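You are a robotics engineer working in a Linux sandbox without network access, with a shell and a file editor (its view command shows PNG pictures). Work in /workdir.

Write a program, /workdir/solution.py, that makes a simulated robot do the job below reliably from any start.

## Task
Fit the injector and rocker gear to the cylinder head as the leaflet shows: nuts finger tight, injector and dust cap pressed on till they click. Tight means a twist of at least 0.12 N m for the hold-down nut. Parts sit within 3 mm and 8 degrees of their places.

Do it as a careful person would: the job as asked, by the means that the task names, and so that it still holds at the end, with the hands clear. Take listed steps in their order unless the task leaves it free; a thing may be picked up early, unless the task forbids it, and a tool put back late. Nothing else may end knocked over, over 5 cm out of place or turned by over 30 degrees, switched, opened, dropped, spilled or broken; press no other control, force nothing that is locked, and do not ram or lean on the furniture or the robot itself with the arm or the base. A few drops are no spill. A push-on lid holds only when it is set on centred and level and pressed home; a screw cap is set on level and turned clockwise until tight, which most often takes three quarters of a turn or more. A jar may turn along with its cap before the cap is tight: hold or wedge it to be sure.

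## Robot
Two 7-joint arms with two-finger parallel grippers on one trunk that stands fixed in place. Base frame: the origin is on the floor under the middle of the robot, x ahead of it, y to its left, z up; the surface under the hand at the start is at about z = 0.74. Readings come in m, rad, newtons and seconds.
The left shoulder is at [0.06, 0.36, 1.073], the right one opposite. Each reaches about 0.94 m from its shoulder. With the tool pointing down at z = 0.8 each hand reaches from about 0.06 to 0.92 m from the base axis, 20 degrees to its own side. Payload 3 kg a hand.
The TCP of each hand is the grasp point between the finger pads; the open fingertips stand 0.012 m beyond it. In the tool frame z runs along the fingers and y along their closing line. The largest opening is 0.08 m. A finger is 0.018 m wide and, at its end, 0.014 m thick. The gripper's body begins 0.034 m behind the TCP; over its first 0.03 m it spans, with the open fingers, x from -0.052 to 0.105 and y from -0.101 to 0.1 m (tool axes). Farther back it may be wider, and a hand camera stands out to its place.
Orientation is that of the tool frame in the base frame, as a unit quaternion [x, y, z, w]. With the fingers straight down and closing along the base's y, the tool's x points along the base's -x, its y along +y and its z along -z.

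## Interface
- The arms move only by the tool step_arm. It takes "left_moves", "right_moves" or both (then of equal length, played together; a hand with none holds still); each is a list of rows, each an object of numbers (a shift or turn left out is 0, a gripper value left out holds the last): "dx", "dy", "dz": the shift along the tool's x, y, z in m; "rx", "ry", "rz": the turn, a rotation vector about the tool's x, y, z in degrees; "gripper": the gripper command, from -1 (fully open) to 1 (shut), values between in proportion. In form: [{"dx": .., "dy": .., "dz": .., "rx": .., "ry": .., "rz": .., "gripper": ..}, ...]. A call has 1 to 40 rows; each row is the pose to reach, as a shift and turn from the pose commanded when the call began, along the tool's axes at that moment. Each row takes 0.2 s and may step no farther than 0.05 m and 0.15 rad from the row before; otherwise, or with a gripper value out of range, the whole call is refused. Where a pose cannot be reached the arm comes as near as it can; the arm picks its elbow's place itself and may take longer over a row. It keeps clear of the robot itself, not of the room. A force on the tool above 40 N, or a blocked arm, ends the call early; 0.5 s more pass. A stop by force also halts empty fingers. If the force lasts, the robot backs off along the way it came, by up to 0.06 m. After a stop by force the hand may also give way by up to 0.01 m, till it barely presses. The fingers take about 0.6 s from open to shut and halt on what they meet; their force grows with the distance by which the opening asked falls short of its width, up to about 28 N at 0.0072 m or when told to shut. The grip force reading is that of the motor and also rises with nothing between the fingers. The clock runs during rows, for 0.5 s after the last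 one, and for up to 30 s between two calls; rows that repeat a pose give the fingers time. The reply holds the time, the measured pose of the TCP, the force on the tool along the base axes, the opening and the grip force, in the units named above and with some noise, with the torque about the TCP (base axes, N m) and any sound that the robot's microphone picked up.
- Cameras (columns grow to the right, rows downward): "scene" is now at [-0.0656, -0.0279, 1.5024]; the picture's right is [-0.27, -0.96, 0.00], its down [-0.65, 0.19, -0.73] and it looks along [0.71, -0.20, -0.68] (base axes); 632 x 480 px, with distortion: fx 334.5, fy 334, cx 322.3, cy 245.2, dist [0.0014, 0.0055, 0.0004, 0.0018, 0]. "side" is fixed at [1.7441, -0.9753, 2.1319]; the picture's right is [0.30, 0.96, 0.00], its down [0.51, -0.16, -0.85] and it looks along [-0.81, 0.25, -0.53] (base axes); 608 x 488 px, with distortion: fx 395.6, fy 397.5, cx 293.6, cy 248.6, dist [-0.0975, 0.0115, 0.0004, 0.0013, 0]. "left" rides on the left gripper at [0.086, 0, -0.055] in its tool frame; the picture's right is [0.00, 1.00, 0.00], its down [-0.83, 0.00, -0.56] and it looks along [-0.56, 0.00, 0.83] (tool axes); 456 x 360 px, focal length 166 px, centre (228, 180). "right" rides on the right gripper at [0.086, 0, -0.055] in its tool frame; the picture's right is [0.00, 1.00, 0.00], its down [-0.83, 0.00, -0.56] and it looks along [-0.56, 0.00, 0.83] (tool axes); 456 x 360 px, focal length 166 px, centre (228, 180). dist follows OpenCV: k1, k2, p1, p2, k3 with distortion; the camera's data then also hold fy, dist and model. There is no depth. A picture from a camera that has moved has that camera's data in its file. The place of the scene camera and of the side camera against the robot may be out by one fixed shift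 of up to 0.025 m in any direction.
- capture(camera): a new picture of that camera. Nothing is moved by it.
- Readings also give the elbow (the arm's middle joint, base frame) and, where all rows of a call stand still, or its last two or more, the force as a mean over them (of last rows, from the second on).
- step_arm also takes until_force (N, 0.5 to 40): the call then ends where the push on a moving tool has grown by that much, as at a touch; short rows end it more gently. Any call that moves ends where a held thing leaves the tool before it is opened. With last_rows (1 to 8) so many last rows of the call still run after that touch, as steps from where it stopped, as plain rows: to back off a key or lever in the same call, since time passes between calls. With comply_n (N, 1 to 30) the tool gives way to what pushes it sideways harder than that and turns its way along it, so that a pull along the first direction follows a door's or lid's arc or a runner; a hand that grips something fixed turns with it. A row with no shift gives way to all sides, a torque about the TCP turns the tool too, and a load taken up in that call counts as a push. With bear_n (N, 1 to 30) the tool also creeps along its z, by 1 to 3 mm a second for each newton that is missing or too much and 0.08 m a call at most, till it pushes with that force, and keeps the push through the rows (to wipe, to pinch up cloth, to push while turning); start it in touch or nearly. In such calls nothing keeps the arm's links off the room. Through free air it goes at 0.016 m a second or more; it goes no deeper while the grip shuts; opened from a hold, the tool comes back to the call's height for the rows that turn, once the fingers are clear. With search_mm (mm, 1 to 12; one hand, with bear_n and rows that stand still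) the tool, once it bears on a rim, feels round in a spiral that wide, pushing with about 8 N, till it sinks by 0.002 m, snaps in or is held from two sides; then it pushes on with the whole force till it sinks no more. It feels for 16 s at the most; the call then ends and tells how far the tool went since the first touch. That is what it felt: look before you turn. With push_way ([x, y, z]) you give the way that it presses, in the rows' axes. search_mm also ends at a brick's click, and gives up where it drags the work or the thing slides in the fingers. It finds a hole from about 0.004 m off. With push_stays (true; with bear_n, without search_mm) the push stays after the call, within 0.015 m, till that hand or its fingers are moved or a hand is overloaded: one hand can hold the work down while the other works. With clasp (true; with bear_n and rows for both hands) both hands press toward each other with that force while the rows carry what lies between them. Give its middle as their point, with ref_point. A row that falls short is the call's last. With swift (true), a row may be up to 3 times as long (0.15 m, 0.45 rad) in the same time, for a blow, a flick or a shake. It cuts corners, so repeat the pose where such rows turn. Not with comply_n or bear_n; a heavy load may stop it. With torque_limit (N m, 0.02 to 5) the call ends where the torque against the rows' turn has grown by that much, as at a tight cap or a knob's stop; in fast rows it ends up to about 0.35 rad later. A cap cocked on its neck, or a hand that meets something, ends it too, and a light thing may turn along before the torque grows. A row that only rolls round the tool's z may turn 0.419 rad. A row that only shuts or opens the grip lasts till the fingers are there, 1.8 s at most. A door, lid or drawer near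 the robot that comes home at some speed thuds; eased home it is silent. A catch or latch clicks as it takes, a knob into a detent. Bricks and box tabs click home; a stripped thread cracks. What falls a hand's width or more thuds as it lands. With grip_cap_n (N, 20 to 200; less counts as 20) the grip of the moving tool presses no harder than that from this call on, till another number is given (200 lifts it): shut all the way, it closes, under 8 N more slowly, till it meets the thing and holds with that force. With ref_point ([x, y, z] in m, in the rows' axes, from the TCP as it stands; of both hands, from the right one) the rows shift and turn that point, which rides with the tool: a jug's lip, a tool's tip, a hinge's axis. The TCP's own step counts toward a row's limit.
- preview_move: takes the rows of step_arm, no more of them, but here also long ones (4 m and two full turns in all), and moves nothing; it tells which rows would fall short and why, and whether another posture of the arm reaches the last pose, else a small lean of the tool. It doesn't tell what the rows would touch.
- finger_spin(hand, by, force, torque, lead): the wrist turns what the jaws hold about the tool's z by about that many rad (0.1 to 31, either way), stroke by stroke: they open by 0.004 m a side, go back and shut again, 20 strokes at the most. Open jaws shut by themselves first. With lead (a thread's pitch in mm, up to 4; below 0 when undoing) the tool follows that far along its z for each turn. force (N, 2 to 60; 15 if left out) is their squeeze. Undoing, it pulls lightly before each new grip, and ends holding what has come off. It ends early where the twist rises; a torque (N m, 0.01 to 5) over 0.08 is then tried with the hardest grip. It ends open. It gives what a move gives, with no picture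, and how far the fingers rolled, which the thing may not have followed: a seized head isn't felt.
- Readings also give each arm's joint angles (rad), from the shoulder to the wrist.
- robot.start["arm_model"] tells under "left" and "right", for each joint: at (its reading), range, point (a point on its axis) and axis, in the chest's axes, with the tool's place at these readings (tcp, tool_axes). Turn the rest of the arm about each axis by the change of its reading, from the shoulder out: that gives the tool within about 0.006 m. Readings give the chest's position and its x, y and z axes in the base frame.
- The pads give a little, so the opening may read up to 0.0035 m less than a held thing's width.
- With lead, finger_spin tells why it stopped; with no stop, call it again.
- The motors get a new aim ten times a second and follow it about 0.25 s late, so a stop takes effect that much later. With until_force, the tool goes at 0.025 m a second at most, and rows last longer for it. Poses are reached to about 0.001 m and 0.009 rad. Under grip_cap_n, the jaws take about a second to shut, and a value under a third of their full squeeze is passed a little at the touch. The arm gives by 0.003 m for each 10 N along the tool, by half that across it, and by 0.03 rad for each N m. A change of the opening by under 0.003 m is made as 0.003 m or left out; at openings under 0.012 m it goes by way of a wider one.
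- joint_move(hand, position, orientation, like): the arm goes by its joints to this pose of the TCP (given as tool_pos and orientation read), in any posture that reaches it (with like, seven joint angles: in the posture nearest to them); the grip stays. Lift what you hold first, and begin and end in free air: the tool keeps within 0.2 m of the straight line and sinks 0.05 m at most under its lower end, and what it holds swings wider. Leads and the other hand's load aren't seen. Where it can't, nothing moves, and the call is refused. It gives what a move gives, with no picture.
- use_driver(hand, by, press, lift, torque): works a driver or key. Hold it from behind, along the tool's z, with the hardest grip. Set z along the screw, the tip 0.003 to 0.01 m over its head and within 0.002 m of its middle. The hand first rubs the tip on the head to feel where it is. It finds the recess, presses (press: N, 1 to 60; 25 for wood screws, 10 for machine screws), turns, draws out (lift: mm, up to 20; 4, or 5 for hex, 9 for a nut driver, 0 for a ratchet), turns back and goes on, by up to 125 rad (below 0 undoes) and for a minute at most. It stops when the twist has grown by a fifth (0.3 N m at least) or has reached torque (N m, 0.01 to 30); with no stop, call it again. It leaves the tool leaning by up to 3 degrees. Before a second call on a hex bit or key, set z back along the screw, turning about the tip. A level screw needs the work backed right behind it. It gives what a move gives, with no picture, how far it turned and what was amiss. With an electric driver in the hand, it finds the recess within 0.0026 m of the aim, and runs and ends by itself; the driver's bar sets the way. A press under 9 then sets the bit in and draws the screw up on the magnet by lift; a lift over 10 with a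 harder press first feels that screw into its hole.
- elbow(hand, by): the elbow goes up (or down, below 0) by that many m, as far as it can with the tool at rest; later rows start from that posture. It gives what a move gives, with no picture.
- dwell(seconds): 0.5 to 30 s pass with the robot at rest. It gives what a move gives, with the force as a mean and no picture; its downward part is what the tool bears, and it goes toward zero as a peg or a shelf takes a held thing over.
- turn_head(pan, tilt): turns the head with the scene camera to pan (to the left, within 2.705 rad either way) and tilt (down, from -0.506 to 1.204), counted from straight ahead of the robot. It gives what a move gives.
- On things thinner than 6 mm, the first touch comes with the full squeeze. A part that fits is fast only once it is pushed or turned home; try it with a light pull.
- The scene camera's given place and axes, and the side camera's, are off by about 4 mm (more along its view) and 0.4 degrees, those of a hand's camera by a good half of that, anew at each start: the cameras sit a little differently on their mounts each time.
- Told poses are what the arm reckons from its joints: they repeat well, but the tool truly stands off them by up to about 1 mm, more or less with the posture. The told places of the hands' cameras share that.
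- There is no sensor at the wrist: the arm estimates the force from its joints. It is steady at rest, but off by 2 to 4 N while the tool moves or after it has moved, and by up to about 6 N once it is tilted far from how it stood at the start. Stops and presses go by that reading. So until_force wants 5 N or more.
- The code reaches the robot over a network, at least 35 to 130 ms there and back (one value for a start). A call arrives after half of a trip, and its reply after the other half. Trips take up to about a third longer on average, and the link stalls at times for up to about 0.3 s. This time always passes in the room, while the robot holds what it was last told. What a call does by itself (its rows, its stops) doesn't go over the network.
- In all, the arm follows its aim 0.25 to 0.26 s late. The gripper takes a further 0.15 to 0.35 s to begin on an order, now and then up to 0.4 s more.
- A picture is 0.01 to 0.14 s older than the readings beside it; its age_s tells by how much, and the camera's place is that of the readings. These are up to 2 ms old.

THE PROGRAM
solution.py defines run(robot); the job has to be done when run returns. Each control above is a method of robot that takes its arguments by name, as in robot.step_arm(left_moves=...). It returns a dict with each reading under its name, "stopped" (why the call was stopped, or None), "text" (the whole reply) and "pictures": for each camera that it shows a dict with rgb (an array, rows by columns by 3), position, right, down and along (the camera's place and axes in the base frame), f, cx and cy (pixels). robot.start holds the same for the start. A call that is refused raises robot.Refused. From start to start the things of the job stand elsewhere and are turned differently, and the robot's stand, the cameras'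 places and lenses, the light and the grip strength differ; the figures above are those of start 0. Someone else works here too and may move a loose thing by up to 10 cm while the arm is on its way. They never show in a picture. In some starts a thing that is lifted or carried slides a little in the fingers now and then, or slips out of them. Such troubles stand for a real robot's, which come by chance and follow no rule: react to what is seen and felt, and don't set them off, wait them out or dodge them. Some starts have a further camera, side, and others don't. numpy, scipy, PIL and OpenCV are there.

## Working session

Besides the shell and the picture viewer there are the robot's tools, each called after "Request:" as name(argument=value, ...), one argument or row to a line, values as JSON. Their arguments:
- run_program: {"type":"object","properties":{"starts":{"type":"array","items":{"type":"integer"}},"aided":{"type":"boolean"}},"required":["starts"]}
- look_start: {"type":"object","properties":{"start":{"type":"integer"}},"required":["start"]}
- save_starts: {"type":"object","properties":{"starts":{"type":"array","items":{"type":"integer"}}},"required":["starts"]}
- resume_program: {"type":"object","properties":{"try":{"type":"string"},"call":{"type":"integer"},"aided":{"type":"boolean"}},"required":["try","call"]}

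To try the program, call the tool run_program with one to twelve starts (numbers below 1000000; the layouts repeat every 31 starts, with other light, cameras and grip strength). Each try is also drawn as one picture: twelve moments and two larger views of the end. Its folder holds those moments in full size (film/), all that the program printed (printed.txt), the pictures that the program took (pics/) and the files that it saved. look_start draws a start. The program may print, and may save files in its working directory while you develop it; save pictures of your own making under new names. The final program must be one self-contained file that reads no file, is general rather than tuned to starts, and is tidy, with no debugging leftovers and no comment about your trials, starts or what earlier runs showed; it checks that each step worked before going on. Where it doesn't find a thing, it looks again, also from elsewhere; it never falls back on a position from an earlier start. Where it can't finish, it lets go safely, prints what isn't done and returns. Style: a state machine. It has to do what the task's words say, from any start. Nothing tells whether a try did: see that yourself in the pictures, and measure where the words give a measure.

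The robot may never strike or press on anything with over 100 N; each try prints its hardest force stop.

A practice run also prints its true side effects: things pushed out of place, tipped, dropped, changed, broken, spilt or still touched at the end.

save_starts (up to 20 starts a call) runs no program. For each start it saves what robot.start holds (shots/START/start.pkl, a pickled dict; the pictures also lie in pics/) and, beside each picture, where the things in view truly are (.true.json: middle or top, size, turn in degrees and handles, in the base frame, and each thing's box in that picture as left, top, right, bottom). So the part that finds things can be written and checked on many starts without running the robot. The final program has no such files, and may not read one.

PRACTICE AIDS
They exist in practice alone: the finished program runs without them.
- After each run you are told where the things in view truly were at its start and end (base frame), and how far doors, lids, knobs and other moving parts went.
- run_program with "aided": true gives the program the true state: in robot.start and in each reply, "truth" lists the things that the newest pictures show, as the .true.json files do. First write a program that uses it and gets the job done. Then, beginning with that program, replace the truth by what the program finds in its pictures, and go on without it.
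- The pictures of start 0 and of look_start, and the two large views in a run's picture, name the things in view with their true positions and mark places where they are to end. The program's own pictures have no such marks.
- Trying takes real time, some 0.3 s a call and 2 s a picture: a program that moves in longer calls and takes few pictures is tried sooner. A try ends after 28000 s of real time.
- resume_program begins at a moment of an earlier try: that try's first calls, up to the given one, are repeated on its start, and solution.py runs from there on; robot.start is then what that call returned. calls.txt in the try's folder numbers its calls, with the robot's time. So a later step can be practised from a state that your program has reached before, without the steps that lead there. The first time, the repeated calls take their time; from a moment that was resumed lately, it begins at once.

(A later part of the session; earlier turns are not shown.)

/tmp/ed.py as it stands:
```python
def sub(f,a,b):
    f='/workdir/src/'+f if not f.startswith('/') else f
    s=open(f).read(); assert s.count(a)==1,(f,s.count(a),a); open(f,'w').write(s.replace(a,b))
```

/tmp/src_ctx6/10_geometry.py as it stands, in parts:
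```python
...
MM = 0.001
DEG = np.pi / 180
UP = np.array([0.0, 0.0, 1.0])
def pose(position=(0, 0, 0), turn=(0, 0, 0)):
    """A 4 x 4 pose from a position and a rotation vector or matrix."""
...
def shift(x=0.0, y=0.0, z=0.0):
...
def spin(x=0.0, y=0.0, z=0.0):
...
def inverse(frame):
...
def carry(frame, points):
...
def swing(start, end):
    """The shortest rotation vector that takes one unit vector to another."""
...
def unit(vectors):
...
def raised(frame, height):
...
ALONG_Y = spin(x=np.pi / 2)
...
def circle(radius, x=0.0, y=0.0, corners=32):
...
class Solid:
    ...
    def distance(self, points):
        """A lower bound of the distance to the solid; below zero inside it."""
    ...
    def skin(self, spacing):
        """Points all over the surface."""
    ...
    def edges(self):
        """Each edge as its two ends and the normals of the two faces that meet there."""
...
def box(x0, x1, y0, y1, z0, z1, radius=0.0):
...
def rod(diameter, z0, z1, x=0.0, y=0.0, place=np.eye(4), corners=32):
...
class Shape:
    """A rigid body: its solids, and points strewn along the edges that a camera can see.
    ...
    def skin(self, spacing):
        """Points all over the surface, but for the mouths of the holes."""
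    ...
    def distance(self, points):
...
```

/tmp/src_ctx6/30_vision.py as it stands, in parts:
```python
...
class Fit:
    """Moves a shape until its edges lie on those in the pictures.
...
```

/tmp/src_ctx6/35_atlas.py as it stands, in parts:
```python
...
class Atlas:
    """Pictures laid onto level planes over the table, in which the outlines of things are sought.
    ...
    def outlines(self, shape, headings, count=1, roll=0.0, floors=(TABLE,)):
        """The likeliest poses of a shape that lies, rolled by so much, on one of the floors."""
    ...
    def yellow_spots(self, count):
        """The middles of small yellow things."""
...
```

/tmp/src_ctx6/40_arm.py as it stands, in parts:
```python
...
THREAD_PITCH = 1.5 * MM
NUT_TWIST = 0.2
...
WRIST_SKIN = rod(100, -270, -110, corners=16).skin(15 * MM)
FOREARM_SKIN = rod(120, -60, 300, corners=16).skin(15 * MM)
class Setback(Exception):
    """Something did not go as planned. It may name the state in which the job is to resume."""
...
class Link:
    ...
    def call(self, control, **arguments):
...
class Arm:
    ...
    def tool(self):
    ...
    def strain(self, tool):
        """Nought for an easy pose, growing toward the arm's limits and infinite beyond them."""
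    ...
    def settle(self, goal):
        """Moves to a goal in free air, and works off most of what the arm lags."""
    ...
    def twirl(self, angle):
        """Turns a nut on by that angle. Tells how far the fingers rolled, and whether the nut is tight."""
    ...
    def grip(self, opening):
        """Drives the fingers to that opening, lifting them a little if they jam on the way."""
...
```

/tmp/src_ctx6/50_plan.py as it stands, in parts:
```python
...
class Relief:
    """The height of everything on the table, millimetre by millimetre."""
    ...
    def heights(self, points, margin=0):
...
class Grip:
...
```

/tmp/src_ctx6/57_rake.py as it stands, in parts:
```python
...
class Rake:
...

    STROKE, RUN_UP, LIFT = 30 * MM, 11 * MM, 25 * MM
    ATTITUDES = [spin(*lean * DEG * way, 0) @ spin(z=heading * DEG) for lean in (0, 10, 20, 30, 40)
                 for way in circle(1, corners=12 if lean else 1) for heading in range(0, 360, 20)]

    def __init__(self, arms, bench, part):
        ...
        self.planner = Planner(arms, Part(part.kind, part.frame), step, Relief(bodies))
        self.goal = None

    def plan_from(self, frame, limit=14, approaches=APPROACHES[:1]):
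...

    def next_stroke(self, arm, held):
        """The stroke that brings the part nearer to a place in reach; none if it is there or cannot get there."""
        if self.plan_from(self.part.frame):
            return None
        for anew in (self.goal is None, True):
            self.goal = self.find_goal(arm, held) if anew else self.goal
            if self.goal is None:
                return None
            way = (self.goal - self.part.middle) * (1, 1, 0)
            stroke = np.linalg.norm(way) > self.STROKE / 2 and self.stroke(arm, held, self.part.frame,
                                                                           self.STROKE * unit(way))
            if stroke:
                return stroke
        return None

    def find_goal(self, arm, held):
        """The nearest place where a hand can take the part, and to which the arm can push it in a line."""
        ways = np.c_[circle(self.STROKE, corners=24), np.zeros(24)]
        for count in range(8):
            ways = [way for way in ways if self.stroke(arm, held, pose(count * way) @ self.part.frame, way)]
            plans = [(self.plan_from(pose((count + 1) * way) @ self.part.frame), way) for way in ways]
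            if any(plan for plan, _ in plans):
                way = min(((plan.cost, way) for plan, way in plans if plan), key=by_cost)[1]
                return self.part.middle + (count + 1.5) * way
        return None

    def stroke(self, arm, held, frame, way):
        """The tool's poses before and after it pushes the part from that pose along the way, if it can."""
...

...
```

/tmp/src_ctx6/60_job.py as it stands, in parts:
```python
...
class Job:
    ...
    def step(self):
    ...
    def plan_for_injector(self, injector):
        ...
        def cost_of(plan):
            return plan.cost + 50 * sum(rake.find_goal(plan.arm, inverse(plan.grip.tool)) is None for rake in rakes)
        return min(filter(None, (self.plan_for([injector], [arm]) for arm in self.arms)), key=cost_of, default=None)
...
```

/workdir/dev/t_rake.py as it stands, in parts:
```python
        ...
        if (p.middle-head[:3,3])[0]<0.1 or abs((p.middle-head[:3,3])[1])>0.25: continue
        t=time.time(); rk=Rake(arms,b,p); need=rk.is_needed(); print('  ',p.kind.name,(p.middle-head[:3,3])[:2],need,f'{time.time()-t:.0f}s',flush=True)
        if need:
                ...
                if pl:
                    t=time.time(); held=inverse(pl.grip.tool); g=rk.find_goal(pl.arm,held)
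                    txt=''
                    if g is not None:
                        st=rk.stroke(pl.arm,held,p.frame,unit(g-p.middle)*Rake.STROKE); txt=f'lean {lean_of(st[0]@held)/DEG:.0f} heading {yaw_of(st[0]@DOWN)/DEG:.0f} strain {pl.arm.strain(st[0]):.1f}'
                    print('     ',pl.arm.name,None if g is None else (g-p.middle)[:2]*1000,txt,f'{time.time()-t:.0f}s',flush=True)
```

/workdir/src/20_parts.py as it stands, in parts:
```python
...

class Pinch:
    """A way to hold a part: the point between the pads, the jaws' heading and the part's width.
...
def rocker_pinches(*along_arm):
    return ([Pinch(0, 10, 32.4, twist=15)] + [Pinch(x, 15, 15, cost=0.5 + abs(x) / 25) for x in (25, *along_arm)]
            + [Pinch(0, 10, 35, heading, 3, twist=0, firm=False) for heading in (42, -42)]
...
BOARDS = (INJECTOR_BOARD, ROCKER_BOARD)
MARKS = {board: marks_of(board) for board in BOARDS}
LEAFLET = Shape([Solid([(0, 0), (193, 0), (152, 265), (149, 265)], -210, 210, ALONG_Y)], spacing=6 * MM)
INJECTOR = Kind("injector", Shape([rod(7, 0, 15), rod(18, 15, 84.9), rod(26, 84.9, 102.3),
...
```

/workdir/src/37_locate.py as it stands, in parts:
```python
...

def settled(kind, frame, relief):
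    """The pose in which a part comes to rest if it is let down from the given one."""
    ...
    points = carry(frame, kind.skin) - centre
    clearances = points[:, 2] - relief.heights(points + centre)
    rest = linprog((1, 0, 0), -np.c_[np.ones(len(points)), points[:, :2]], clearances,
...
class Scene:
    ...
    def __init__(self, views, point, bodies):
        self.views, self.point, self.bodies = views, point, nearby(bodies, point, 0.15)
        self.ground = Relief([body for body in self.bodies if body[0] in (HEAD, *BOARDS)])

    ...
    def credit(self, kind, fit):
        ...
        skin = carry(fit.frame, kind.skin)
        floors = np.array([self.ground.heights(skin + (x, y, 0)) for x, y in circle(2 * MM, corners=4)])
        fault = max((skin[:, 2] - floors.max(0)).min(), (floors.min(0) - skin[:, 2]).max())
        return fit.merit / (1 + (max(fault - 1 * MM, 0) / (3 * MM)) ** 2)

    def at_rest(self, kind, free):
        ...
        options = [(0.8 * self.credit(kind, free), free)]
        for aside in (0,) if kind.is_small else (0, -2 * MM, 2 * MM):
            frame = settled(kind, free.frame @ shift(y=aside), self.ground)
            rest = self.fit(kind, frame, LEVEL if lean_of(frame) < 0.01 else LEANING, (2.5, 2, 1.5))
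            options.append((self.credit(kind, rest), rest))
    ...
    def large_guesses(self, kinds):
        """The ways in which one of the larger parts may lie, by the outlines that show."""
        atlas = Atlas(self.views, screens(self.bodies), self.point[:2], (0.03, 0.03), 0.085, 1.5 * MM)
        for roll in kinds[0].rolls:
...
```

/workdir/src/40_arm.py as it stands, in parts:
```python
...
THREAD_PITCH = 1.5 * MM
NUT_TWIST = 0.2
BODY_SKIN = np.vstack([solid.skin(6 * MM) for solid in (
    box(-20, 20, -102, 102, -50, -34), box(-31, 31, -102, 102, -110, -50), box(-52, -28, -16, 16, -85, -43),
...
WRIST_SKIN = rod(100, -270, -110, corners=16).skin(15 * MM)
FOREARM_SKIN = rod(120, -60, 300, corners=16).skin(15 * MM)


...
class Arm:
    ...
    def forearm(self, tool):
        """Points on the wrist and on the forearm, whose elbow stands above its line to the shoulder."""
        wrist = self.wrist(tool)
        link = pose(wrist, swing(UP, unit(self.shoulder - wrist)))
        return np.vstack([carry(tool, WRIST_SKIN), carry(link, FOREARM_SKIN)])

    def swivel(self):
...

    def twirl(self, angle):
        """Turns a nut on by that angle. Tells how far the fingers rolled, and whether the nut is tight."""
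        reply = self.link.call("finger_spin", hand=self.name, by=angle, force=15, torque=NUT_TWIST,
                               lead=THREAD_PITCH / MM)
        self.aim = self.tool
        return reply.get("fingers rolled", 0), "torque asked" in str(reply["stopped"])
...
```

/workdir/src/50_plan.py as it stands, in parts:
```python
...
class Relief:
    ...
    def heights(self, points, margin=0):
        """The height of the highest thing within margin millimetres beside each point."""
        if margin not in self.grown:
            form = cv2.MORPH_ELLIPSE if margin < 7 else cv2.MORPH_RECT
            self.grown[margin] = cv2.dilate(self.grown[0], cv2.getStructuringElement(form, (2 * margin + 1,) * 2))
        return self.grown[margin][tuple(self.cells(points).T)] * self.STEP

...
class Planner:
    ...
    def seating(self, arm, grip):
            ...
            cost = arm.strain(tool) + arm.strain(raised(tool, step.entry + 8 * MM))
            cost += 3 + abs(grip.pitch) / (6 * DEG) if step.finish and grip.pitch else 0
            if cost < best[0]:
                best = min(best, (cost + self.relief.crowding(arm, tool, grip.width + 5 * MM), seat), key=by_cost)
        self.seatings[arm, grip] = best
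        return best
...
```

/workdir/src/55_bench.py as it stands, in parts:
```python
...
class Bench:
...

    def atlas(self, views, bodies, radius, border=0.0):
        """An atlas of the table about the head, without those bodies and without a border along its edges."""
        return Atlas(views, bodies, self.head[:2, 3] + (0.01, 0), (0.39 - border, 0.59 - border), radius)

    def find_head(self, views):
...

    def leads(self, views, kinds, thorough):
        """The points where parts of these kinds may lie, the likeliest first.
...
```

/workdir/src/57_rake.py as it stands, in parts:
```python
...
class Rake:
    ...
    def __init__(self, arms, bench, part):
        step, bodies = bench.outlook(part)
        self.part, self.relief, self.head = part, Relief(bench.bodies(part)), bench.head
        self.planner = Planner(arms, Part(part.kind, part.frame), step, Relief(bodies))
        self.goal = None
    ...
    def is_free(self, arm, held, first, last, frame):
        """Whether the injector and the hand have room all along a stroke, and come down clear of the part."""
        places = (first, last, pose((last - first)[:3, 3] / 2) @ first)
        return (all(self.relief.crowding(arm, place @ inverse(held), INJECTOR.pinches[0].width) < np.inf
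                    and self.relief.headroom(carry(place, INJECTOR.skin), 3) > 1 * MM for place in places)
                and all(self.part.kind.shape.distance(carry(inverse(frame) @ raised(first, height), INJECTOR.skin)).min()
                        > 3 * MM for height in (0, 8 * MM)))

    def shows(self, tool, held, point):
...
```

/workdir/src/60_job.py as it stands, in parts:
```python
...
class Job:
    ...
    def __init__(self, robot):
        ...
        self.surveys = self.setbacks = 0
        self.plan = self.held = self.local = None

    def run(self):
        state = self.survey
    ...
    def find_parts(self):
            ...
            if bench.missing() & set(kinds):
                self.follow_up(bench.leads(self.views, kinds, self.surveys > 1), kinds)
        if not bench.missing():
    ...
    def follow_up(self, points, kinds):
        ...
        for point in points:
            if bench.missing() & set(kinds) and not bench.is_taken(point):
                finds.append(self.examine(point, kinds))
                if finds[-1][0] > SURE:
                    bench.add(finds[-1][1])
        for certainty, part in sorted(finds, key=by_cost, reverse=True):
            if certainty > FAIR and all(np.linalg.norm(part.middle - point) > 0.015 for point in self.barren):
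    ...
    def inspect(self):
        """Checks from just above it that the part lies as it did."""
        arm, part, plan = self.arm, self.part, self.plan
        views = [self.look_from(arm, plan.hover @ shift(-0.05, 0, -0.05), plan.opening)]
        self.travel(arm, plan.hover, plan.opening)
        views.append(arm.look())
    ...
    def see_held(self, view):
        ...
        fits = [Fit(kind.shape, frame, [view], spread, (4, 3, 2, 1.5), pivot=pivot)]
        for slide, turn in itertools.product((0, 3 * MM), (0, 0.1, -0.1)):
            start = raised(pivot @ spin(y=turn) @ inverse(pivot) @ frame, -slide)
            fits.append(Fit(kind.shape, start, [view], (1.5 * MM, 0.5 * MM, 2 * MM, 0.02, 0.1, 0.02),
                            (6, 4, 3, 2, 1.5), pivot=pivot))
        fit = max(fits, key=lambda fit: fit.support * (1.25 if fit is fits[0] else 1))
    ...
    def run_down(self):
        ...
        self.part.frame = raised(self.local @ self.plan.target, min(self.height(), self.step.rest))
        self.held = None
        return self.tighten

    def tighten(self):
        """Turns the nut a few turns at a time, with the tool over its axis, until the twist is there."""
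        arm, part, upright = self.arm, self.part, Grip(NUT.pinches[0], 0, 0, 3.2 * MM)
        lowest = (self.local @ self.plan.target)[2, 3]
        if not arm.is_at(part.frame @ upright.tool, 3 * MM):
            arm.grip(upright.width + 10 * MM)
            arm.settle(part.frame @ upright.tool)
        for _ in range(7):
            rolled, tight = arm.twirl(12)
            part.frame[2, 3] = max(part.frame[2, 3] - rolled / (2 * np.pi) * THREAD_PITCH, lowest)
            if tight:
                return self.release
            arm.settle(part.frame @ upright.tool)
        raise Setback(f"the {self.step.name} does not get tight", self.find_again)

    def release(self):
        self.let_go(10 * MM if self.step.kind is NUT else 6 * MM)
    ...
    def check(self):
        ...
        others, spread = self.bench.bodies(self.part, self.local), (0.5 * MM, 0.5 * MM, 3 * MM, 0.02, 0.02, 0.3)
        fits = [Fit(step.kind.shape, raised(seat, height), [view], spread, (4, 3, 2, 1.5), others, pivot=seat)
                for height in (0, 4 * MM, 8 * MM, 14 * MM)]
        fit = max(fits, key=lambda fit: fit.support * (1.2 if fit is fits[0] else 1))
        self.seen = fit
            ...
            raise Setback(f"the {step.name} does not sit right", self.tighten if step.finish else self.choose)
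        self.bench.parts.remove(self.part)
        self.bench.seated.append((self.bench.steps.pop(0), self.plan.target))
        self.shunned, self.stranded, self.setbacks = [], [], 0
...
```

```bash
cd /workdir && grep -H "left the tool" runs/*/log.txt | cut -c6-330; grep -B12 -A25 "see_held long rocker v\[88\]" runs/018_start34/log.txt | cut -c1-170 | grep -v see_head | head -34; grep -h -B3 -A3 "see_held bridge v\[7[4-6]\]" runs/020_start69/log.txt | cut -c1-170 | grep -v see_head; tail -5 runs/020_start69/printed.txt; tail -3 runs/020_start69/calls.txt | cut -c1-200
```

```text
014_start7/log.txt:  #474 t=1005 step_a r n=18  pos=[ 737.  -104.5 1017.8] F=[0.5, -2.1, 0.5] w=0.0  stops so far: 1, the hardest at 40 N | stopped in row 9 (right hand): the held thing left the tool; the commanded pose is now the measured one
014_start7/log.txt:  EXC Setback('the right arm did not get there (stopped in row 9 (right hand): the held thing left the tool; the commanded pose is now the measured one)')
  #350 t=801 step_a r n=1  pos=[ 769.1 -159.5  767.9] F=[1.2, 1.5, 1.9] w=36.0 g=27.0  
  EXC Setback('the long rocker is not in the fingers')
== recover [long rocker] #350 t=801 cpu=172 pic 84
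  #351 t=802 step_a r n=1  pos=[ 769.1 -159.5  767.9] F=[1.4, 1.6, 2.0] w=44.0 g=0.1  
== find_again [long rocker] #352 t=804 cpu=172 pic 84
  recognise long rocker v[84, 85] sup 0.66 moved [ 0.7 -1.6  1.9][-0.6 -0.  -0. ] at [ 768.9 -158.3  749. ] lean 5 err [ 0.3  0.2 -0.4] true tilt 5 yaw -74.0
== choose [long rocker] #358 t=814 cpu=178 pic 86
== inspect [long rocker] #358 t=814 cpu=185 pic 86 plan right cost 9.8 pitch -4 x 0 depth 3.2 open 80 seat False lean 3
  follow d=0.3 long rocker v[86, 87] sup 0.65 moved [ 0.4 -1.8  1.7][ 0.4 -0.   0. ] at [ 768.8 -158.5  748.9] lean 5 err [ 0.1 -0.3 -0.6] true tilt 5 yaw -74.0
== pick [long rocker] #364 t=842 cpu=186 pic 88
  #366 t=846 step_a r n=9 {'until_force': 12} pos=[ 767.3 -160.   767.7] F=[1.2, 0.2, 2.4] w=80.0 g=0.1  
  #367 t=848 step_a r n=1  pos=[ 767.4 -160.   767.8] F=[1.5, 1.1, 1.8] w=35.1 g=27.3  
  see_held long rocker v[88] sup 0.18 SLID change [-1.4 -0.2  2.1][0.5 8.  1.5] err [ 2.6 17.4  6.9] true tilt 6 yaw -79.0
== set_down [long rocker] #370 t=851 cpu=186 pic 89
  see_held long rocker v[89] sup 0.13  change [-0.2  0.1  0. ][ 0.   0.2 -0.1] err [17.6 -3.3  5.1] true tilt 9 yaw -172.0
  #374 t=860 step_a r n=3 {'until_force': 9} pos=[385.9 -72.9 760.7] F=[1.8, 0.8, 4.7] w=35.1 g=27.1  
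  #375 t=862 step_a r n=1  pos=[385.7 -73.1 760.8] F=[1.6, 2.5, 2.5] w=40.1 g=0.1  
== find_again [long rocker] #376 t=863 cpu=186 pic 90
  recognise long rocker v[90, 91] sup 0.65 moved [-0.   0.   0.4][ 0.4 -0.2  0. ] at [384.7 -74.6 741.2] lean 5 err [-0.1 -0.1 -0.1] true tilt 5 yaw -172.0
== choose [long rocker] #382 t=871 cpu=191 pic 92
== inspect [long rocker] #382 t=871 cpu=191 pic 92 plan left cost 0.5 pitch 0 x 0 depth 3.2 open 44 seat True lean 5
  follow d=1.3 long rocker v[92, 93] sup 0.62 moved [-0.  -0.  -0.6][ 0.5 -0.  -0. ] at [384.  -74.1 740.2] lean 5 err [-0.7  0.3 -1.1] true tilt 5 yaw -172.0
== pick [long rocker] #390 t=892 cpu=191 pic 94
  #393 t=897 step_a l n=9 {'until_force': 12} pos=[384.  -72.1 759.1] F=[0.2, 0.5, -0.3] w=44.5 g=0.1  
  #394 t=898 step_a l n=1  pos=[383.8 -72.6 759. ] F=[-0.4, 0.0, -0.1] w=33.1 g=27.2  
  see_held long rocker v[94] sup 0.65  change [0.1 0.3 0.1][ 0.  -0.   0.2] err [-0.7 -0.1 -0.7] true tilt 5 yaw -172.0
== align [long rocker] #397 t=901 cpu=191 pic 95
  see_held long rocker v[95] sup 0.64  change [ 0.6 -0.   0.2][-0.1  0.   0. ] err [ 0.3 -0.6 -1.1] true tilt 0 yaw -90.0
  see_held long rocker v[96] sup 0.63  change [ 0.4 -0.  -0. ][-0.   0.1 -0. ] err [ 0.7 -0.2 -1.1] true tilt 0 yaw -90.0
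== insert [long rocker] #406 t=913 cpu=192 pic 97 held [-1.5 -0.  18.8][  -0.6 -180.    -0.3]
  #407 t=916 step_a l n=10 {'until_force': 9} pos=[714.6  23.8 917.8] F=[-1.0, 1.3, 1.7] w=33.1 g=26.5 h=0.1 
== release [long rocker] #407 t=916 cpu=192 pic 97
  #408 t=918 step_a l n=1  pos=[714.6  23.7 917.8] F=[-1.1, -0.2, 0.0] w=38.1 g=0.0  
== check [long rocker] #409 t=919 cpu=192 pic 97
== pick [right bridge] #307 t=632 cpu=77 mb=223 pic 74
  #310 t=635 step_a r n=6 {'until_force': 12} pos=[ 885.5 -415.4  757.4] F=[2.1, 0.4, 1.8] w=32.8 g=0.1  
  #311 t=637 step_a r n=1  pos=[ 885.5 -415.6  757.7] F=[3.1, -0.4, 2.2] w=14.6 g=39.2  
  see_held bridge v[74] sup 0.65 SLID change [ 1.2  0.1 -2.3][ 0.1  3.2 -0.1] err [ 0.6  1.1 -2.1] true tilt 1 yaw 140.0
== align [right bridge] #314 t=639 cpu=77 mb=223 pic 75
  see_held bridge v[75] sup 0.45  change [-0.4  0.2 -0.4][-0.1  2.   0.2] err [-1.3 -0.3 -2.6] true tilt 4 yaw -90.0
  see_held bridge v[76] sup 0.17  change [-0.2 -0.  -0.1][-0. -0.  0.] err [-1.1 -0.5 -2.2] true tilt 6 yaw -90.0
== insert [right bridge] #323 t=651 cpu=77 mb=223 pic 77 held [-5.3  0.4 24.2][  -0.1 -150.7   -0.1]
  #324 t=652 step_a r n=3 {'until_force': 9} pos=[ 668.8 -142.7  911.6] F=[1.1, -0.3, 3.2] w=14.6 g=39.4 h=0.1 
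Setback: the short rocker is not on the head.
Setback: no short rocker can be gripped where it lies.
Setback: no short rocker was found.
Setback: no short rocker was found.
Not done: short rocker, left rocker nut, right rocker nut, dust cap
752 1372.2 s step_arm
753 1373.7 s elbow
754 1375.0 s step_arm
```

```bash
cd /workdir && python3 - <<'EOF'
exec(open('/tmp/ed.py').read())
# marks
sub('20_parts.py','''class Pinch:''','''def table_edges():
    """Short strips along the edges of the table, in the head's frame."""
    return ([box(x - 8, x + 8, y, y + 100, -5, 0) for x in (-390, 428) for y in range(-600, 600, 100)]
            + [box(x, x + 100, y - 11, y + 11, -5, 0) for x in range(-390, 400, 100) for y in (-610, 610)])


class Pinch:''')
sub('20_parts.py','''MARKS = {board: marks_of(board) for board in BOARDS}
''','''MARKS = {HEAD: Shape(table_edges(), hulls=HEAD.solids, spacing=0.1), **{board: marks_of(board) for board in BOARDS}}
''')
sub('20_parts.py','Pinch(0, 10, 32.4, twist=15)','Pinch(0, 10, 32.4, twist=0)')
sub('37_locate.py','''        self.views, self.point, self.bodies = views, point, nearby(bodies, point, 0.15)
''','''        self.views, self.point, self.bodies, self.screens = views, point, nearby(bodies, point, 0.15), screens(bodies)
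''')
sub('37_locate.py','Atlas(self.views, screens(self.bodies), self.point[:2]','Atlas(self.views, self.screens, self.point[:2]')
sub('55_bench.py','''    def atlas(self, views, bodies, radius, border=0.0):
        """An atlas of the table about the head, without those bodies and without a border along its edges."""
        return Atlas(views, bodies, self.head[:2, 3] + (0.01, 0), (0.39 - border, 0.59 - border), radius)
''','''    def atlas(self, views, bodies, radius):
        """An atlas of the table about the head, without those bodies."""
        return Atlas(views, bodies, self.head[:2, 3], (0.38, 0.59), radius)
''')
s=open('src/55_bench.py').read(); i=s.index('    def leads(')
open('src/55_bench.py','w').write(s[:i]+'''    def leads(self, views, kinds):
        """The points where parts of these kinds may stand, the likeliest first; then where they may lie fallen."""
        if kinds[0].is_small:
            yield from self.atlas(views, [body for body in self.bodies() if body[0] not in BOARDS], 0.02).yellow_spots(8)
            return
        atlas, tried = self.atlas(views, screens(self.bodies()), 0.085), []
        for rolls, count in ((kinds[0].rolls[:1], 4), (kinds[0].rolls[1:], 2)):
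            found = []
            for kind, roll in itertools.product(self.missing() & set(kinds), rolls):
                headings = np.arange(0, 2 * np.pi if roll else kind.period, 7.5 * DEG)
                frames = atlas.outlines(kind.shape, headings, count, roll, FLOORS)
                found += [(rank, carry(frame, kind.shape.middle)) for rank, frame in enumerate(frames)]
            for _, point in sorted(found, key=by_cost):
                if all(np.linalg.norm(other - point) > 15 * MM for other in tried):
                    tried.append(point)
                    yield point
''')
sub('60_job.py','bench.leads(self.views, kinds, self.surveys > 1)','bench.leads(self.views, kinds)')
sub('60_job.py','''            if bench.missing() & set(kinds) and not bench.is_taken(point):
                finds.append(self.examine(point, kinds))
                if finds[-1][0] > SURE:
                    bench.add(finds[-1][1])
''','''            if not bench.is_taken(point):
                finds.append(self.examine(point, kinds))
                if finds[-1][0] > SURE:
                    bench.add(finds[-1][1])
            if not bench.missing() & set(kinds):
                return
''')
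# ground
sub('50_plan.py','''        """The height of the highest thing within margin millimetres beside each point."""
        if margin not in self.grown:
            form = cv2.MORPH_ELLIPSE if margin < 7 else cv2.MORPH_RECT
            self.grown[margin] = cv2.dilate(self.grown[0], cv2.getStructuringElement(form, (2 * margin + 1,) * 2))
''','''        """The greatest height within margin millimetres of each point; the least, if the margin is below nought."""
        if margin not in self.grown:
            form = cv2.getStructuringElement(cv2.MORPH_ELLIPSE if margin < 7 else cv2.MORPH_RECT,
                                             (2 * abs(margin) + 1,) * 2)
            self.grown[margin] = (cv2.dilate if margin > 0 else cv2.erode)(self.grown[0], form)
''')
sub('37_locate.py','def settled(kind, frame, relief):','def settled(kind, frame, relief, margin=0):')
sub('37_locate.py','relief.heights(points + centre)','relief.heights(points + centre, margin)')
sub('37_locate.py','''        floors = np.array([self.ground.heights(skin + (x, y, 0)) for x, y in circle(2 * MM, corners=4)])
        fault = max((skin[:, 2] - floors.max(0)).min(), (floors.min(0) - skin[:, 2]).max())
''','''        fault = max(self.ground.headroom(skin, 3), -self.ground.headroom(skin, -3))
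''')
sub('37_locate.py','''        for aside in (0,) if kind.is_small else (0, -2 * MM, 2 * MM):
            frame = settled(kind, free.frame @ shift(y=aside), self.ground)
''','''        for aside, margin in ((0, 0), (0, -3), (-2 * MM, 0), (2 * MM, 0))[:2 if kind.is_small else 4]:
            frame = settled(kind, free.frame @ shift(y=aside), self.ground, margin)
''')
# forearm
sub('40_arm.py','''FOREARM_SKIN = rod(120, -60, 300, corners=16).skin(15 * MM)
''','''FOREARM_SKIN = np.vstack([solid.skin(15 * MM) for solid in (
    rod(106, -137, 55, place=ALONG_Y, corners=16), box(-45, 45, -55, 125, 0, 200))])
UPPER_ARM, FOREARM = 0.3266, 0.3928
''')
sub('40_arm.py','''        """Points on the wrist and on the forearm, whose elbow stands above its line to the shoulder."""
        wrist = self.wrist(tool)
        link = pose(wrist, swing(UP, unit(self.shoulder - wrist)))
        return np.vstack([carry(tool, WRIST_SKIN), carry(link, FOREARM_SKIN)])
''','''        """Points on the wrist and on the forearm, which bulges to the inner side and rises to the elbow."""
        wrist = self.wrist(tool)
        line, stretch = unit(self.shoulder - wrist), np.linalg.norm(self.shoulder - wrist)
        rise = 12 * DEG + np.arccos(min((stretch ** 2 + FOREARM ** 2 - UPPER_ARM ** 2) / (2 * stretch * FOREARM), 1))
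        axis = np.cos(rise) * line + np.sin(rise) * unit(UP - line * line[2])
        inner = self.side * unit(np.cross(axis, tool[:3, 2]))
        link = pose(wrist, np.c_[np.cross(inner, axis), inner, axis])
        return np.vstack([carry(tool, WRIST_SKIN), carry(link, FOREARM_SKIN)])
''')
# rake
sub('57_rake.py','''        self.part, self.relief, self.head = part, Relief(bench.bodies(part)), bench.head
''','''        self.part, self.head = part, bench.head
        self.relief = Relief([body for body in bench.bodies(part) if body[0] is not INJECTOR.shape])
''')
sub('57_rake.py','''        places = (first, last, pose((last - first)[:3, 3] / 2) @ first)
        return (all(self.relief.crowding(arm, place @ inverse(held), INJECTOR.pinches[0].width) < np.inf
                    and self.relief.headroom(carry(place, INJECTOR.skin), 3) > 1 * MM for place in places)
                and all(self.part.kind.shape.distance(carry(inverse(frame) @ raised(first, height), INJECTOR.skin)).min()
                        > 3 * MM for height in (0, 8 * MM)))
''','''        places = (first, last, pose((last - first)[:3, 3] / 2) @ first)
        descent = (carry(inverse(frame) @ raised(first, height), INJECTOR.skin) for height in (0, 8 * MM))
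        return (all(self.relief.crowding(arm, place @ inverse(held), INJECTOR.pinches[0].width) < np.inf
                    and self.relief.headroom(carry(place, INJECTOR.skin), 3) > 1 * MM for place in places)
                and all(self.part.kind.shape.distance(skin).min() > 3 * MM for skin in descent))
''')
# nuts
sub('40_arm.py','NUT_TWIST = 0.2\n','')
sub('40_arm.py','''    def twirl(self, angle):
        """Turns a nut on by that angle. Tells how far the fingers rolled, and whether the nut is tight."""
        reply = self.link.call("finger_spin", hand=self.name, by=angle, force=15, torque=NUT_TWIST,
                               lead=THREAD_PITCH / MM)
''','''    def twirl(self, angle, twist):
        """Turns a nut on by that angle. Tells how far the fingers rolled, and whether they met that twist."""
        reply = self.link.call("finger_spin", hand=self.name, by=angle, force=15, torque=twist, lead=THREAD_PITCH / MM)
''')
sub('60_job.py','''        self.held = None
        return self.tighten
''','''        self.held, self.rolled = None, 0.0
        return self.tighten
''')
sub('60_job.py','''        """Turns the nut a few turns at a time, with the tool over its axis, until the twist is there."""
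        arm, part, upright = self.arm, self.part, Grip(NUT.pinches[0], 0, 0, 3.2 * MM)
''','''        """Turns the nut a few turns at a time, with the tool over its axis, until the twist is there.

        Weak fingers ride over a tight nut's corners, so less twist is asked once it must have run down."""
        arm, part, upright = self.arm, self.part, Grip(NUT.pinches[0], 0, 0, 3.2 * MM)
''')
sub('60_job.py','''        for _ in range(7):
            rolled, tight = arm.twirl(12)
            part.frame[2, 3] = max(part.frame[2, 3] - rolled / (2 * np.pi) * THREAD_PITCH, lowest)
            if tight:
                return self.release
            arm.settle(part.frame @ upright.tool)
        raise Setback(f"the {self.step.name} does not get tight", self.find_again)
''','''        for _ in range(7):
            rolled, self.tight = arm.twirl(12, float(np.interp(self.rolled, (40, 60), (0.2, 0.14))))
            self.rolled += rolled
            part.frame[2, 3] = max(part.frame[2, 3] - rolled / (2 * np.pi) * THREAD_PITCH, lowest)
            if self.tight:
                break
            arm.settle(part.frame @ upright.tool)
        return self.release
''')
sub('60_job.py','''        self.plan = self.held = self.local = None
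''','''        self.plan = self.held = self.local = None
        self.rolled, self.tight = 0.0, False
''')
sub('60_job.py','''        fits = [Fit(step.kind.shape, raised(seat, height), [view], spread, (4, 3, 2, 1.5), others, pivot=seat)
                for height in (0, 4 * MM, 8 * MM, 14 * MM)]
''','''        fits = [Fit(step.kind.shape, raised(seat, height * MM) @ spin(z=turn), [view], spread, (4, 3, 2, 1.5), others,
                    pivot=seat) for height, turn in ((0, 0), (4, 0), (8, 0), (14, 0), (3, 0.25), (3, -0.25))]
''')
sub('60_job.py','''        self.bench.parts.remove(self.part)
        self.bench.seated''','''        if step.finish == "tighten" and not self.tight:
            raise Setback(f"the {step.name} is not tight", self.tighten)
        self.bench.parts.remove(self.part)
        self.bench.seated''')
sub('50_plan.py','''            cost += 3 + abs(grip.pitch) / (6 * DEG) if step.finish and grip.pitch else 0
''','''            cost += 3 + abs(grip.pitch) / (6 * DEG) if step.finish and grip.pitch else 0
            if step.finish == "tighten":
                cost += arm.strain(shift(x=12 * MM) @ arm.head @ seat @ Grip(grip.pinch, 0, 0, grip.depth).tool) / 2
''')
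# held twist
sub('60_job.py','''        for slide, turn in itertools.product((0, 3 * MM), (0, 0.1, -0.1)):
            start = raised(pivot @ spin(y=turn) @ inverse(pivot) @ frame, -slide)
            fits.append(Fit(kind.shape, start, [view], (1.5 * MM, 0.5 * MM, 2 * MM, 0.02, 0.1, 0.02),
''','''        twists = (0.12, -0.12, 0.24, -0.24, 0.4, -0.4) * (abs(self.arm.opening - self.plan.grip.width) > 1.2 * MM
                                                          or not self.plan.grip.pinch.firm)
        starts = [(slide, turn, 0) for slide in (0, 3 * MM) for turn in (0, 0.1, -0.1)]
        for slide, turn, twist in starts + [(0, 0, twist) for twist in twists]:
            start = raised(pivot @ spin(0, turn, twist) @ inverse(pivot) @ frame, -slide)
            fits.append(Fit(kind.shape, start, [view], (1.5 * MM, 0.5 * MM, 2 * MM, 0.02, 0.1, 0.06 if twist else 0.02),
''')
sub('60_job.py','''        arm, part, plan = self.arm, self.part, self.plan
        self.shunned.append(plan.pick)
        arm.settle''','''        arm, part, plan = self.arm, self.part, self.plan
        arm.settle''')
sub('60_job.py','''        arm, part, plan = self.arm, self.part, self.plan
        views = [self.look''','''        arm, part, plan = self.arm, self.part, self.plan
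        self.shunned.append(plan.pick)
        views = [self.look''')
EOF
cat dev/t_plan.py; python3 dev/t_r2.py 020_start32 160 | grep -v way
```

```text
exec(open('/workdir/dev/data.py').read())
L=pickle.load(open('/workdir/dev/layouts.pkl','rb')); K={s.kind.name:s.kind for s in STEPS}; SH=dict(LEAFLET=LEAFLET,TUBE=TUBE,A=INJECTOR_BOARD,B=ROCKER_BOARD)
class R: pass
def desc(pl,pick_only=False):
    g=pl.grip; rel=min((inverse(t@g.tool)@pl.stance for t in pl.part.kind.turns),key=lambda f:np.linalg.norm(turn_of(f)))
    return f"{pl.arm.name[0]}{pl.cost:.0f}"+(f"p{g.pitch/DEG:.0f}" if g.pitch else '')+(f"x{g.contact[0,3]*1000:.0f}" if g.contact[0,3] not in (0,-0.035) else '')+(f"h{yaw_of(g.pinch.frame)/DEG:.0f}" if abs(yaw_of(g.pinch.frame))>0.01 else '')+(f"d{g.depth*1000:.0f}" if g.depth<0.003 else '')+('~%.0f'%(np.linalg.norm(turn_of(rel))/DEG) if np.linalg.norm(turn_of(rel))>0.01 else '')+('O' if pl.opening>0.079 else '')
for s in map(int,sys.argv[1:]):
    r=R(); r.start=pickle.load(open(f'/workdir/shots/{s}/start.pkl','rb')); link=Link(r); arms=[Arm(link,n) for n in('left','right')]
    head,fx,P=L[s]; fix=[(SH[n],f) for n,f in fx]; parts=[Part(K[n],f) for n,f in P]
    for a in arms:a.head=head
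    seated=[];out=[];t=time.time()
    for st in STEPS:
        txt=''
        for hop in range(4):
            opts=[]
            for p in parts:
                if p.kind is st.kind:
                    rel=Relief([(HEAD,head)]+fix+seated+[(q.kind.shape,q.frame) for q in parts if q is not p])
                    pl=Planner(arms,p,st,rel).best(limit=min([o[0].cost for o in opts]+[45]))
                    if pl: opts.append((pl,p))
            if not opts:
                c=[p for p in parts if p.kind is st.kind][0]; txt+=f'--{st.name}{(c.middle-head[:3,3])[:2]}'; parts.remove(c); break
            pl,p=min(opts,key=lambda o:o[0].cost); txt+=desc(pl)
            if pl.to_seat: parts.remove(p); break
            p.frame=pl.target; txt+='>'
            if lean_of(p.frame)>0.1:
                tl=lean_of(p.frame)/DEG; txt+=f'({tl:.0f})'; ax=-np.sign(pl.grip.pitch)*pl.grip.contact[:3,1]; up=p.frame@spin(*-ax*tl*DEG)
                p.frame=up@spin(*ax*(0 if tl<50 else 103 if p.kind is NUT else 90)*DEG); p.frame=raised(p.frame,TABLE-carry(p.frame,p.kind.shape.corners)[:,2].min())
        else: txt+='LOOP'; parts.remove(p)
        out.append(txt); seated.append((st.kind.shape,head@st.seat))
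    print(s,' '.join(out),f'({time.time()-t:.0f}s)',flush=True)
head [690.2 -60.2 739.9][-0. -0. -0.] [('B', '[862.  315.4 742.6][ 0.1  0.  -3. ]'), ('A', '[739.2 246.4 738. ][-0.1  0.   0.1]'), ('L', '[689.3 191.3 738.1][-0.1  0.   0.1]'), ('T', '[ 694.8 -325.1  738.1][-0.  0. -0.]')]
[('left', 0, 0), ('right', 21, -45)]
   long rocker [ 0.82 -0.23  0.76] False 0s
   bridge [ 0.85 -0.34  0.75] False 1s
   bridge [ 0.82 -0.41  0.75] False 0s
   nut [0.87 0.05 0.75] True 13s
      left None 9s
      right None 2s
```

```bash
cd /workdir && (python3 dev/t_plan.py $(seq 0 15) > /tmp/l0.txt &  python3 dev/t_plan.py $(seq 16 30) > /tmp/l1.txt; wait); cat /tmp/l0.txt /tmp/l1.txt;  python3 dev/t_r2.py 020_start32 160 | grep way | sed 's/False/-/g; s/True/T/g' | sed -n 6,16p
```

```text
0 r1 r1 r1 r1p-4x-20 r15p-24h90d1O>r1p4x20 r1 r12x25~20>r0 r0 r4~14 l5>r0 r1 (37s)
1 l1 r1 l1 r1p-12x-10 r2p-12x-10 r1p-4 r5 r1 r4 --right rocker nut[0.18 0.11] l1 (45s)
2 l1 r1 l1 r2p-4x-10 --right bridge[ 0.22 -0.11] r1p-4 r1p-4 r2x-25 l8p-4>r2 l11d1~17>r1 l1 (49s)
3 l0 l2 l0 r2p-4x-20 r2p4x20 r1 r11p-4x-25O>r1p-4 r1 l0 l1 l0 (12s)
4 l7p-12 l3p-12d1 r4d1~10 r2p-4x-20 r1p4x20 r1 r4p4x25 r0 l7p-12>r0 l8p4d1>r0 r1 (16s)
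5 l0 l1 l0 r2p-4x-20 l4p4x20~14 r2p-4 r1 r6p12x-25~10 l7p-12>l0 l8p-12~14>r0 l8p12d-1>r0 (16s)
6 l1 l2 l1 r1p-4x-20 r9p-24x-10d1~28 r1 r1p4d1 r0 r6~28 --right rocker nut[0.15 0.03] --dust cap[0.2  0.03] (53s)
7 l1 l8h30>r1 l1 r2p4x20 r8p-24x-10d1~14 r15p-4~48O>r1 r1 r2p-4x-25 r1 l6>r0 l1 (25s)
8 l0 l2 l0 r2p4x20 r2p4x20 l1 l5p-4x-50~14 r1 l0 l0 l0 (7s)
9 l1 l3p4d1 r0 r4h90O r8p-24x-10d1~28 r1 r1 r0 l6>r0 l7p4>r0 l1 (14s)
10 l0 l1 l0 r2p-4x-20 r4x-10 r1 r32p135h90d1>(108)r17p66h90d-1>(20)r1p-4 r2p4 l0 l8p12~14>r0 l0 (19s)
11 l0 l4~28 l0 r2p-4x-20 r2p4x20 r1p-4 r7d1~10 r1 l0 l3d1~10 l0 (12s)
12 r1 r2p-4d1 r1 r1p-4x-20 r10x-10O>r2x20d1 r1 r4p4x25 r1 r5~28 l8p12d1>r0 r0 (18s)
13 r1 r2 r0 r2p-4x-20 r1p4x20 r1 r11x-25~58O>r0 r2 r5d1~10 r9p-24d1>r0 r4d1~10 (20s)
14 r0 r2 r0 r2p-4x-20 r14p-24h90d1O>r1p4x20 r1 r5x-25~10 r10p-24x25~10 r0 --right rocker nut[0.21 0.06] l27p-103d-1>(108)r13p66>(32)r0 (72s)
15 l1 l5~28 l1 r2p-4x-20 r2p4x20 r11p-24>r1p-4 r10p4x25~10>r1p-4 r2x-25 l7>r2 r11p-24d1~14>r1 l1 (25s)
16 l0 l1 l0 r2p-4x-20 r2x20d1 r1 r2d1 r7p12x-25~10 l0 r1 l0 (14s)
17 r0 r2d1 r0 r1p-4x-20 r2p4x20 r5p4x10~10 r0 r12p-24x25d1>r0 r4d1~10 r30p-103~28>(108)r16p-56d-1>(32)r0 r1 (26s)
18 l8p-12 r3 l2 r2p-4x-20 r3p4x20 r4p-4x-10 r14p12x-75>r2p-12 r2p4 l30p-56d-1~10>(90)l24p-103>(108)l24p-103>(108)l24p-103>(108)LOOP l34p-45d-1~14>(90)l24p-103>(108)l24p-103>(108)l24p-103>(108)LOOP r0 (39s)
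19 l1 l2 l1 r1p-4x-20 r1p4x20 r1 r7p-12x-50~28 r1 r5d1 r17p45d-1O>(20)r0 r0 (29s)
20 l7p-12 l3p12d1 r1 r1p-4x-20 r1p4x20 r6p-12x10~10 r0 r1 r1 l8p-4~14>r0 r0 (10s)
21 r4~10 l3p-12d1 l3~14 r2p-4x-20 r2p4x20 r1 r1p4 r11p-24x25>r0 l9p-12d1~10>r0 l10p-24d1~14>r0 l24p-90d-1>(90)r13p66>(32)r0 (28s)
22 l0 l2p-4d1 l1 r2p-4x-20 r14p-24h90d1O>r1p4x20 r1 r1 r1 l7p-12>r0 --right rocker nut[0.17 0.01] l1 (39s)
23 l2 l2 r0 r1p-4x-20 r3p-12x-10 r1 r7p-12x25~10 r0 l5>r0 l7p12>r0 r16p78d-1>(32)r0 (16s)
24 r1 l5~28 l1 r1p-4x-20 r8p-12x20>r1p4x20 r1 r0 r0 r2 r2~14 r0 (13s)
25 l1 l2 r0 r1p-4x-20 r3x20d1~14 r1 r2p-4d1 r3p12 r1~14 l10p-12O>r0 l1 (10s)
26 l0 l3~14 r3~28 r2p-4x-20 --right bridge[ 0.29 -0.15] r1 r0 r0 l7d1~28 l8p12~14>r0 --dust cap[0.14 0.09] (56s)
27 l0 l1 l3~14 r2p-4x-20 r7p-12x-20 r6>l1p-4 l2 r2p-4 r10p-24d1>l1 l27p-45d-1>(90)l24p-103>(108)l24p-103>(108)l24p-103>(108)LOOP l1 (25s)
28 l1 l1 l1 r1p-4x-20 r2p4x20 r1p-4 r2p4 r13p-12x25~14O>r1 r3 l6p4>r1 l1 (16s)
29 l1 l2 l1 r1p-4x-20 r2p4x20 r11p-12~20>r1 r2x25 r4p-12 r1 l11p-24d1~10>r0 l1 (18s)
30 l1 l2 r1 r1p-4x-20 r2p4x20 r1 r1 r1p-4d1 r1 r1 l1 (5s)
        way [ 7.76 28.98] lean 20 heading -60 strain 0.4 [-, -, -, -] [-, -, -, -, -]
        way [ 0. 30.] lean 20 heading -60 strain 0.5 [-, -, -, -] [-, -, -, -, -]
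        way [-7.76 28.98] lean 20 heading -60 strain 0.6 [-, -, -, T] [-, -, -, T, T]
        way [-15.    25.98] lean 20 heading -80 strain 0.7 [-, T, T, -] [-, -, T, T, T]
        way [-21.21  21.21] lean 20 heading -60 strain 0.8 [T, T, -, -] [-, -, -, T, T]
        way [-25.98  15.  ] lean 20 heading -60 strain 0.9 [T, -, -, -] [-, -, -, -, T]
        way [-28.98   7.76] lean 20 heading -60 strain 0.9 [T, T, T, -] [-, -, -, -, T]
        way [-30.   0.] lean 20 heading -60 strain 0.8 [-, -, -, -] [-, -, -, -, -]
        way [-28.98  -7.76] lean 20 heading -60 strain 0.8 [-, -, -, -] [-, -, -, -, -]
        way [-25.98 -15.  ] lean 20 heading -60 strain 0.7 [T, -, -, -] [-, -, -, -, -]
        way [-21.21 -21.21] lean 20 heading -60 strain 0.6 [T, -, -, -] [-, -, -, -, -]
```

```bash
cd /workdir && python3 - <<'EOF'
exec(open('/tmp/ed.py').read())
s=open('src/57_rake.py').read(); i=s.index('    def next_stroke('); j=s.index('    def stroke(')
open('src/57_rake.py','w').write(s[:i]+'''    def next_stroke(self, arm, held):
        """The stroke that brings the part nearer to a place in reach; none if it is there or cannot get there."""
        if self.plan_from(self.part.frame):
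            return None
        return self.stroke_on_path(arm, held) or (self.find_path(arm, held) and self.stroke_on_path(arm, held))

    def stroke_on_path(self, arm, held):
        ways = [(point - self.part.middle) * (1, 1, 0) for point in self.path]
        ahead = ways[np.linalg.norm(ways, axis=1).argmin() + 1:] if ways else []
        return ahead and self.stroke(arm, held, self.part.frame, self.STROKE * unit(ahead[0]))

    def find_path(self, arm, held):
        """Seeks the fewest strokes to a place where a hand can take the part, and tells whether there are any."""
        paths, frame = [[np.zeros(3)]], self.part.frame
        for path, way in ((path, way) for path in itertools.islice(paths, 120) for way in self.WAYS):
            offset = path[-1] + way
            if min(np.linalg.norm(other[-1] - offset) for other in paths) > self.STROKE / 2 \\
                    and self.stroke(arm, held, pose(path[-1]) @ frame, way):
                paths.append(path + [offset])
                if self.plan_from(pose(offset) @ frame):
                    self.path = self.part.middle + paths[-1]
                    return True
        return False

'''+s[j:])
sub('57_rake.py','        self.goal = None\n','        self.path = []\n')
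sub('57_rake.py','''    ATTITUDES = [''','''    WAYS = STROKE * np.array([(-np.cos(angle), np.sin(angle), 0)
                              for angle in sorted(np.arange(-105, 106, 15) * DEG, key=abs)])
    ATTITUDES = [''')
sub('60_job.py','rake.find_goal(plan.arm, inverse(plan.grip.tool)) is None for rake in rakes)','not rake.find_path(plan.arm, inverse(plan.grip.tool)) for rake in rakes)')
sub('/workdir/dev/t_rake.py','''g=rk.find_goal(pl.arm,held)
''','''g=rk.path[-1] if rk.find_path(pl.arm,held) else None
''')
sub('/workdir/dev/t_rake.py',"st=rk.stroke(pl.arm,held,p.frame,unit(g-p.middle)*Rake.STROKE); txt=f'lean","st=rk.stroke_on_path(pl.arm,held); txt=f'n={len(rk.path)-1} lean")
sub('/workdir/dev/t_rake.py',"need=rk.is_needed(); print(","need=rk.is_needed(); need and print(")
EOF
(python3 dev/t_rake.py 1 2 6 14 17 0 10 > /tmp/l0.txt &  python3 dev/t_rake.py 18 21 22 26 27 19 23 > /tmp/l1.txt; wait); cat /tmp/l0.txt /tmp/l1.txt
```

```text
1 head [ 0.69 -0.06] [('left', 1, 0), ('right', 21, -45)]
   nut [0.18 0.11] True 13s
      left [-84.96  22.76] n=3 lean 20 heading -60 strain 0.9 3s
      right None  1s
2 head [ 0.69 -0.06] [('left', 1, 0), ('right', 21, -45)]
   bridge [ 0.22 -0.11] True 19s
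      left None  1s
      right [-30. -60.] n=3 lean 0 heading 20 strain 2.0 5s
6 head [ 0.64 -0.11] [('left', 1, 0), ('right', 8, -4)]
   dust cap [0.2  0.03] True 8s
      left [-43.98 -91.7 ] n=4 lean 30 heading -120 strain 1.3 17s
      right [ -28.98 -110.19] n=4 lean 10 heading 40 strain 0.7 22s
   nut [0.15 0.03] True 16s
      left [-25.98 105.  ] n=4 lean 40 heading 0 strain 2.2 4s
      right [-45.   107.94] n=4 lean 10 heading 60 strain 1.1 5s
14 head [ 0.64 -0.31] [('left', 16, -35), ('right', 0, 0)]
   nut [0.21 0.06] True 14s
      left None  1s
      right [-60.    81.96] n=4 lean 10 heading 60 strain 0.2 10s
17 head [ 0.69 -0.36] [('right', 0, 0)]
0 head [ 0.64 -0.21] [('left', 7, -12), ('right', 1, 0)]
10 head [ 0.64 -0.01] [('left', 0, 0), ('right', 20, -35)]
18 head [ 0.74 -0.11] [('left', 8, -12), ('right', 12, -24)]
21 head [ 0.69 -0.16] [('left', 7, -12), ('right', 4, 0)]
22 head [ 0.64 -0.06] [('left', 0, 0), ('right', 17, -35)]
   nut [0.17 0.01] True 15s
      left [-82.76 114.96] n=6 lean 20 heading 0 strain 0.9 10s
      right [-85.98 124.92] n=6 lean 30 heading 65 strain 1.2 10s
26 head [ 0.64 -0.06] [('left', 0, 0), ('right', 9, -4)]
   bridge [ 0.29 -0.15] True 17s
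      left None  1s
      right [-43.98 -33.75] n=2 lean 20 heading 20 strain 1.6 2s
   dust cap [0.14 0.09] True 9s
      left [-40.98  40.98] n=2 lean 10 heading -80 strain 0.1 2s
      right [-40.98  40.98] n=2 lean 10 heading -140 strain 1.9 2s
27 head [0.69 0.04] [('left', 0, 0)]
19 head [ 0.64 -0.11] [('left', 1, 0), ('right', 3, 0)]
23 head [ 0.64 -0.16] [('left', 2, 0), ('right', 3, 0)]
```

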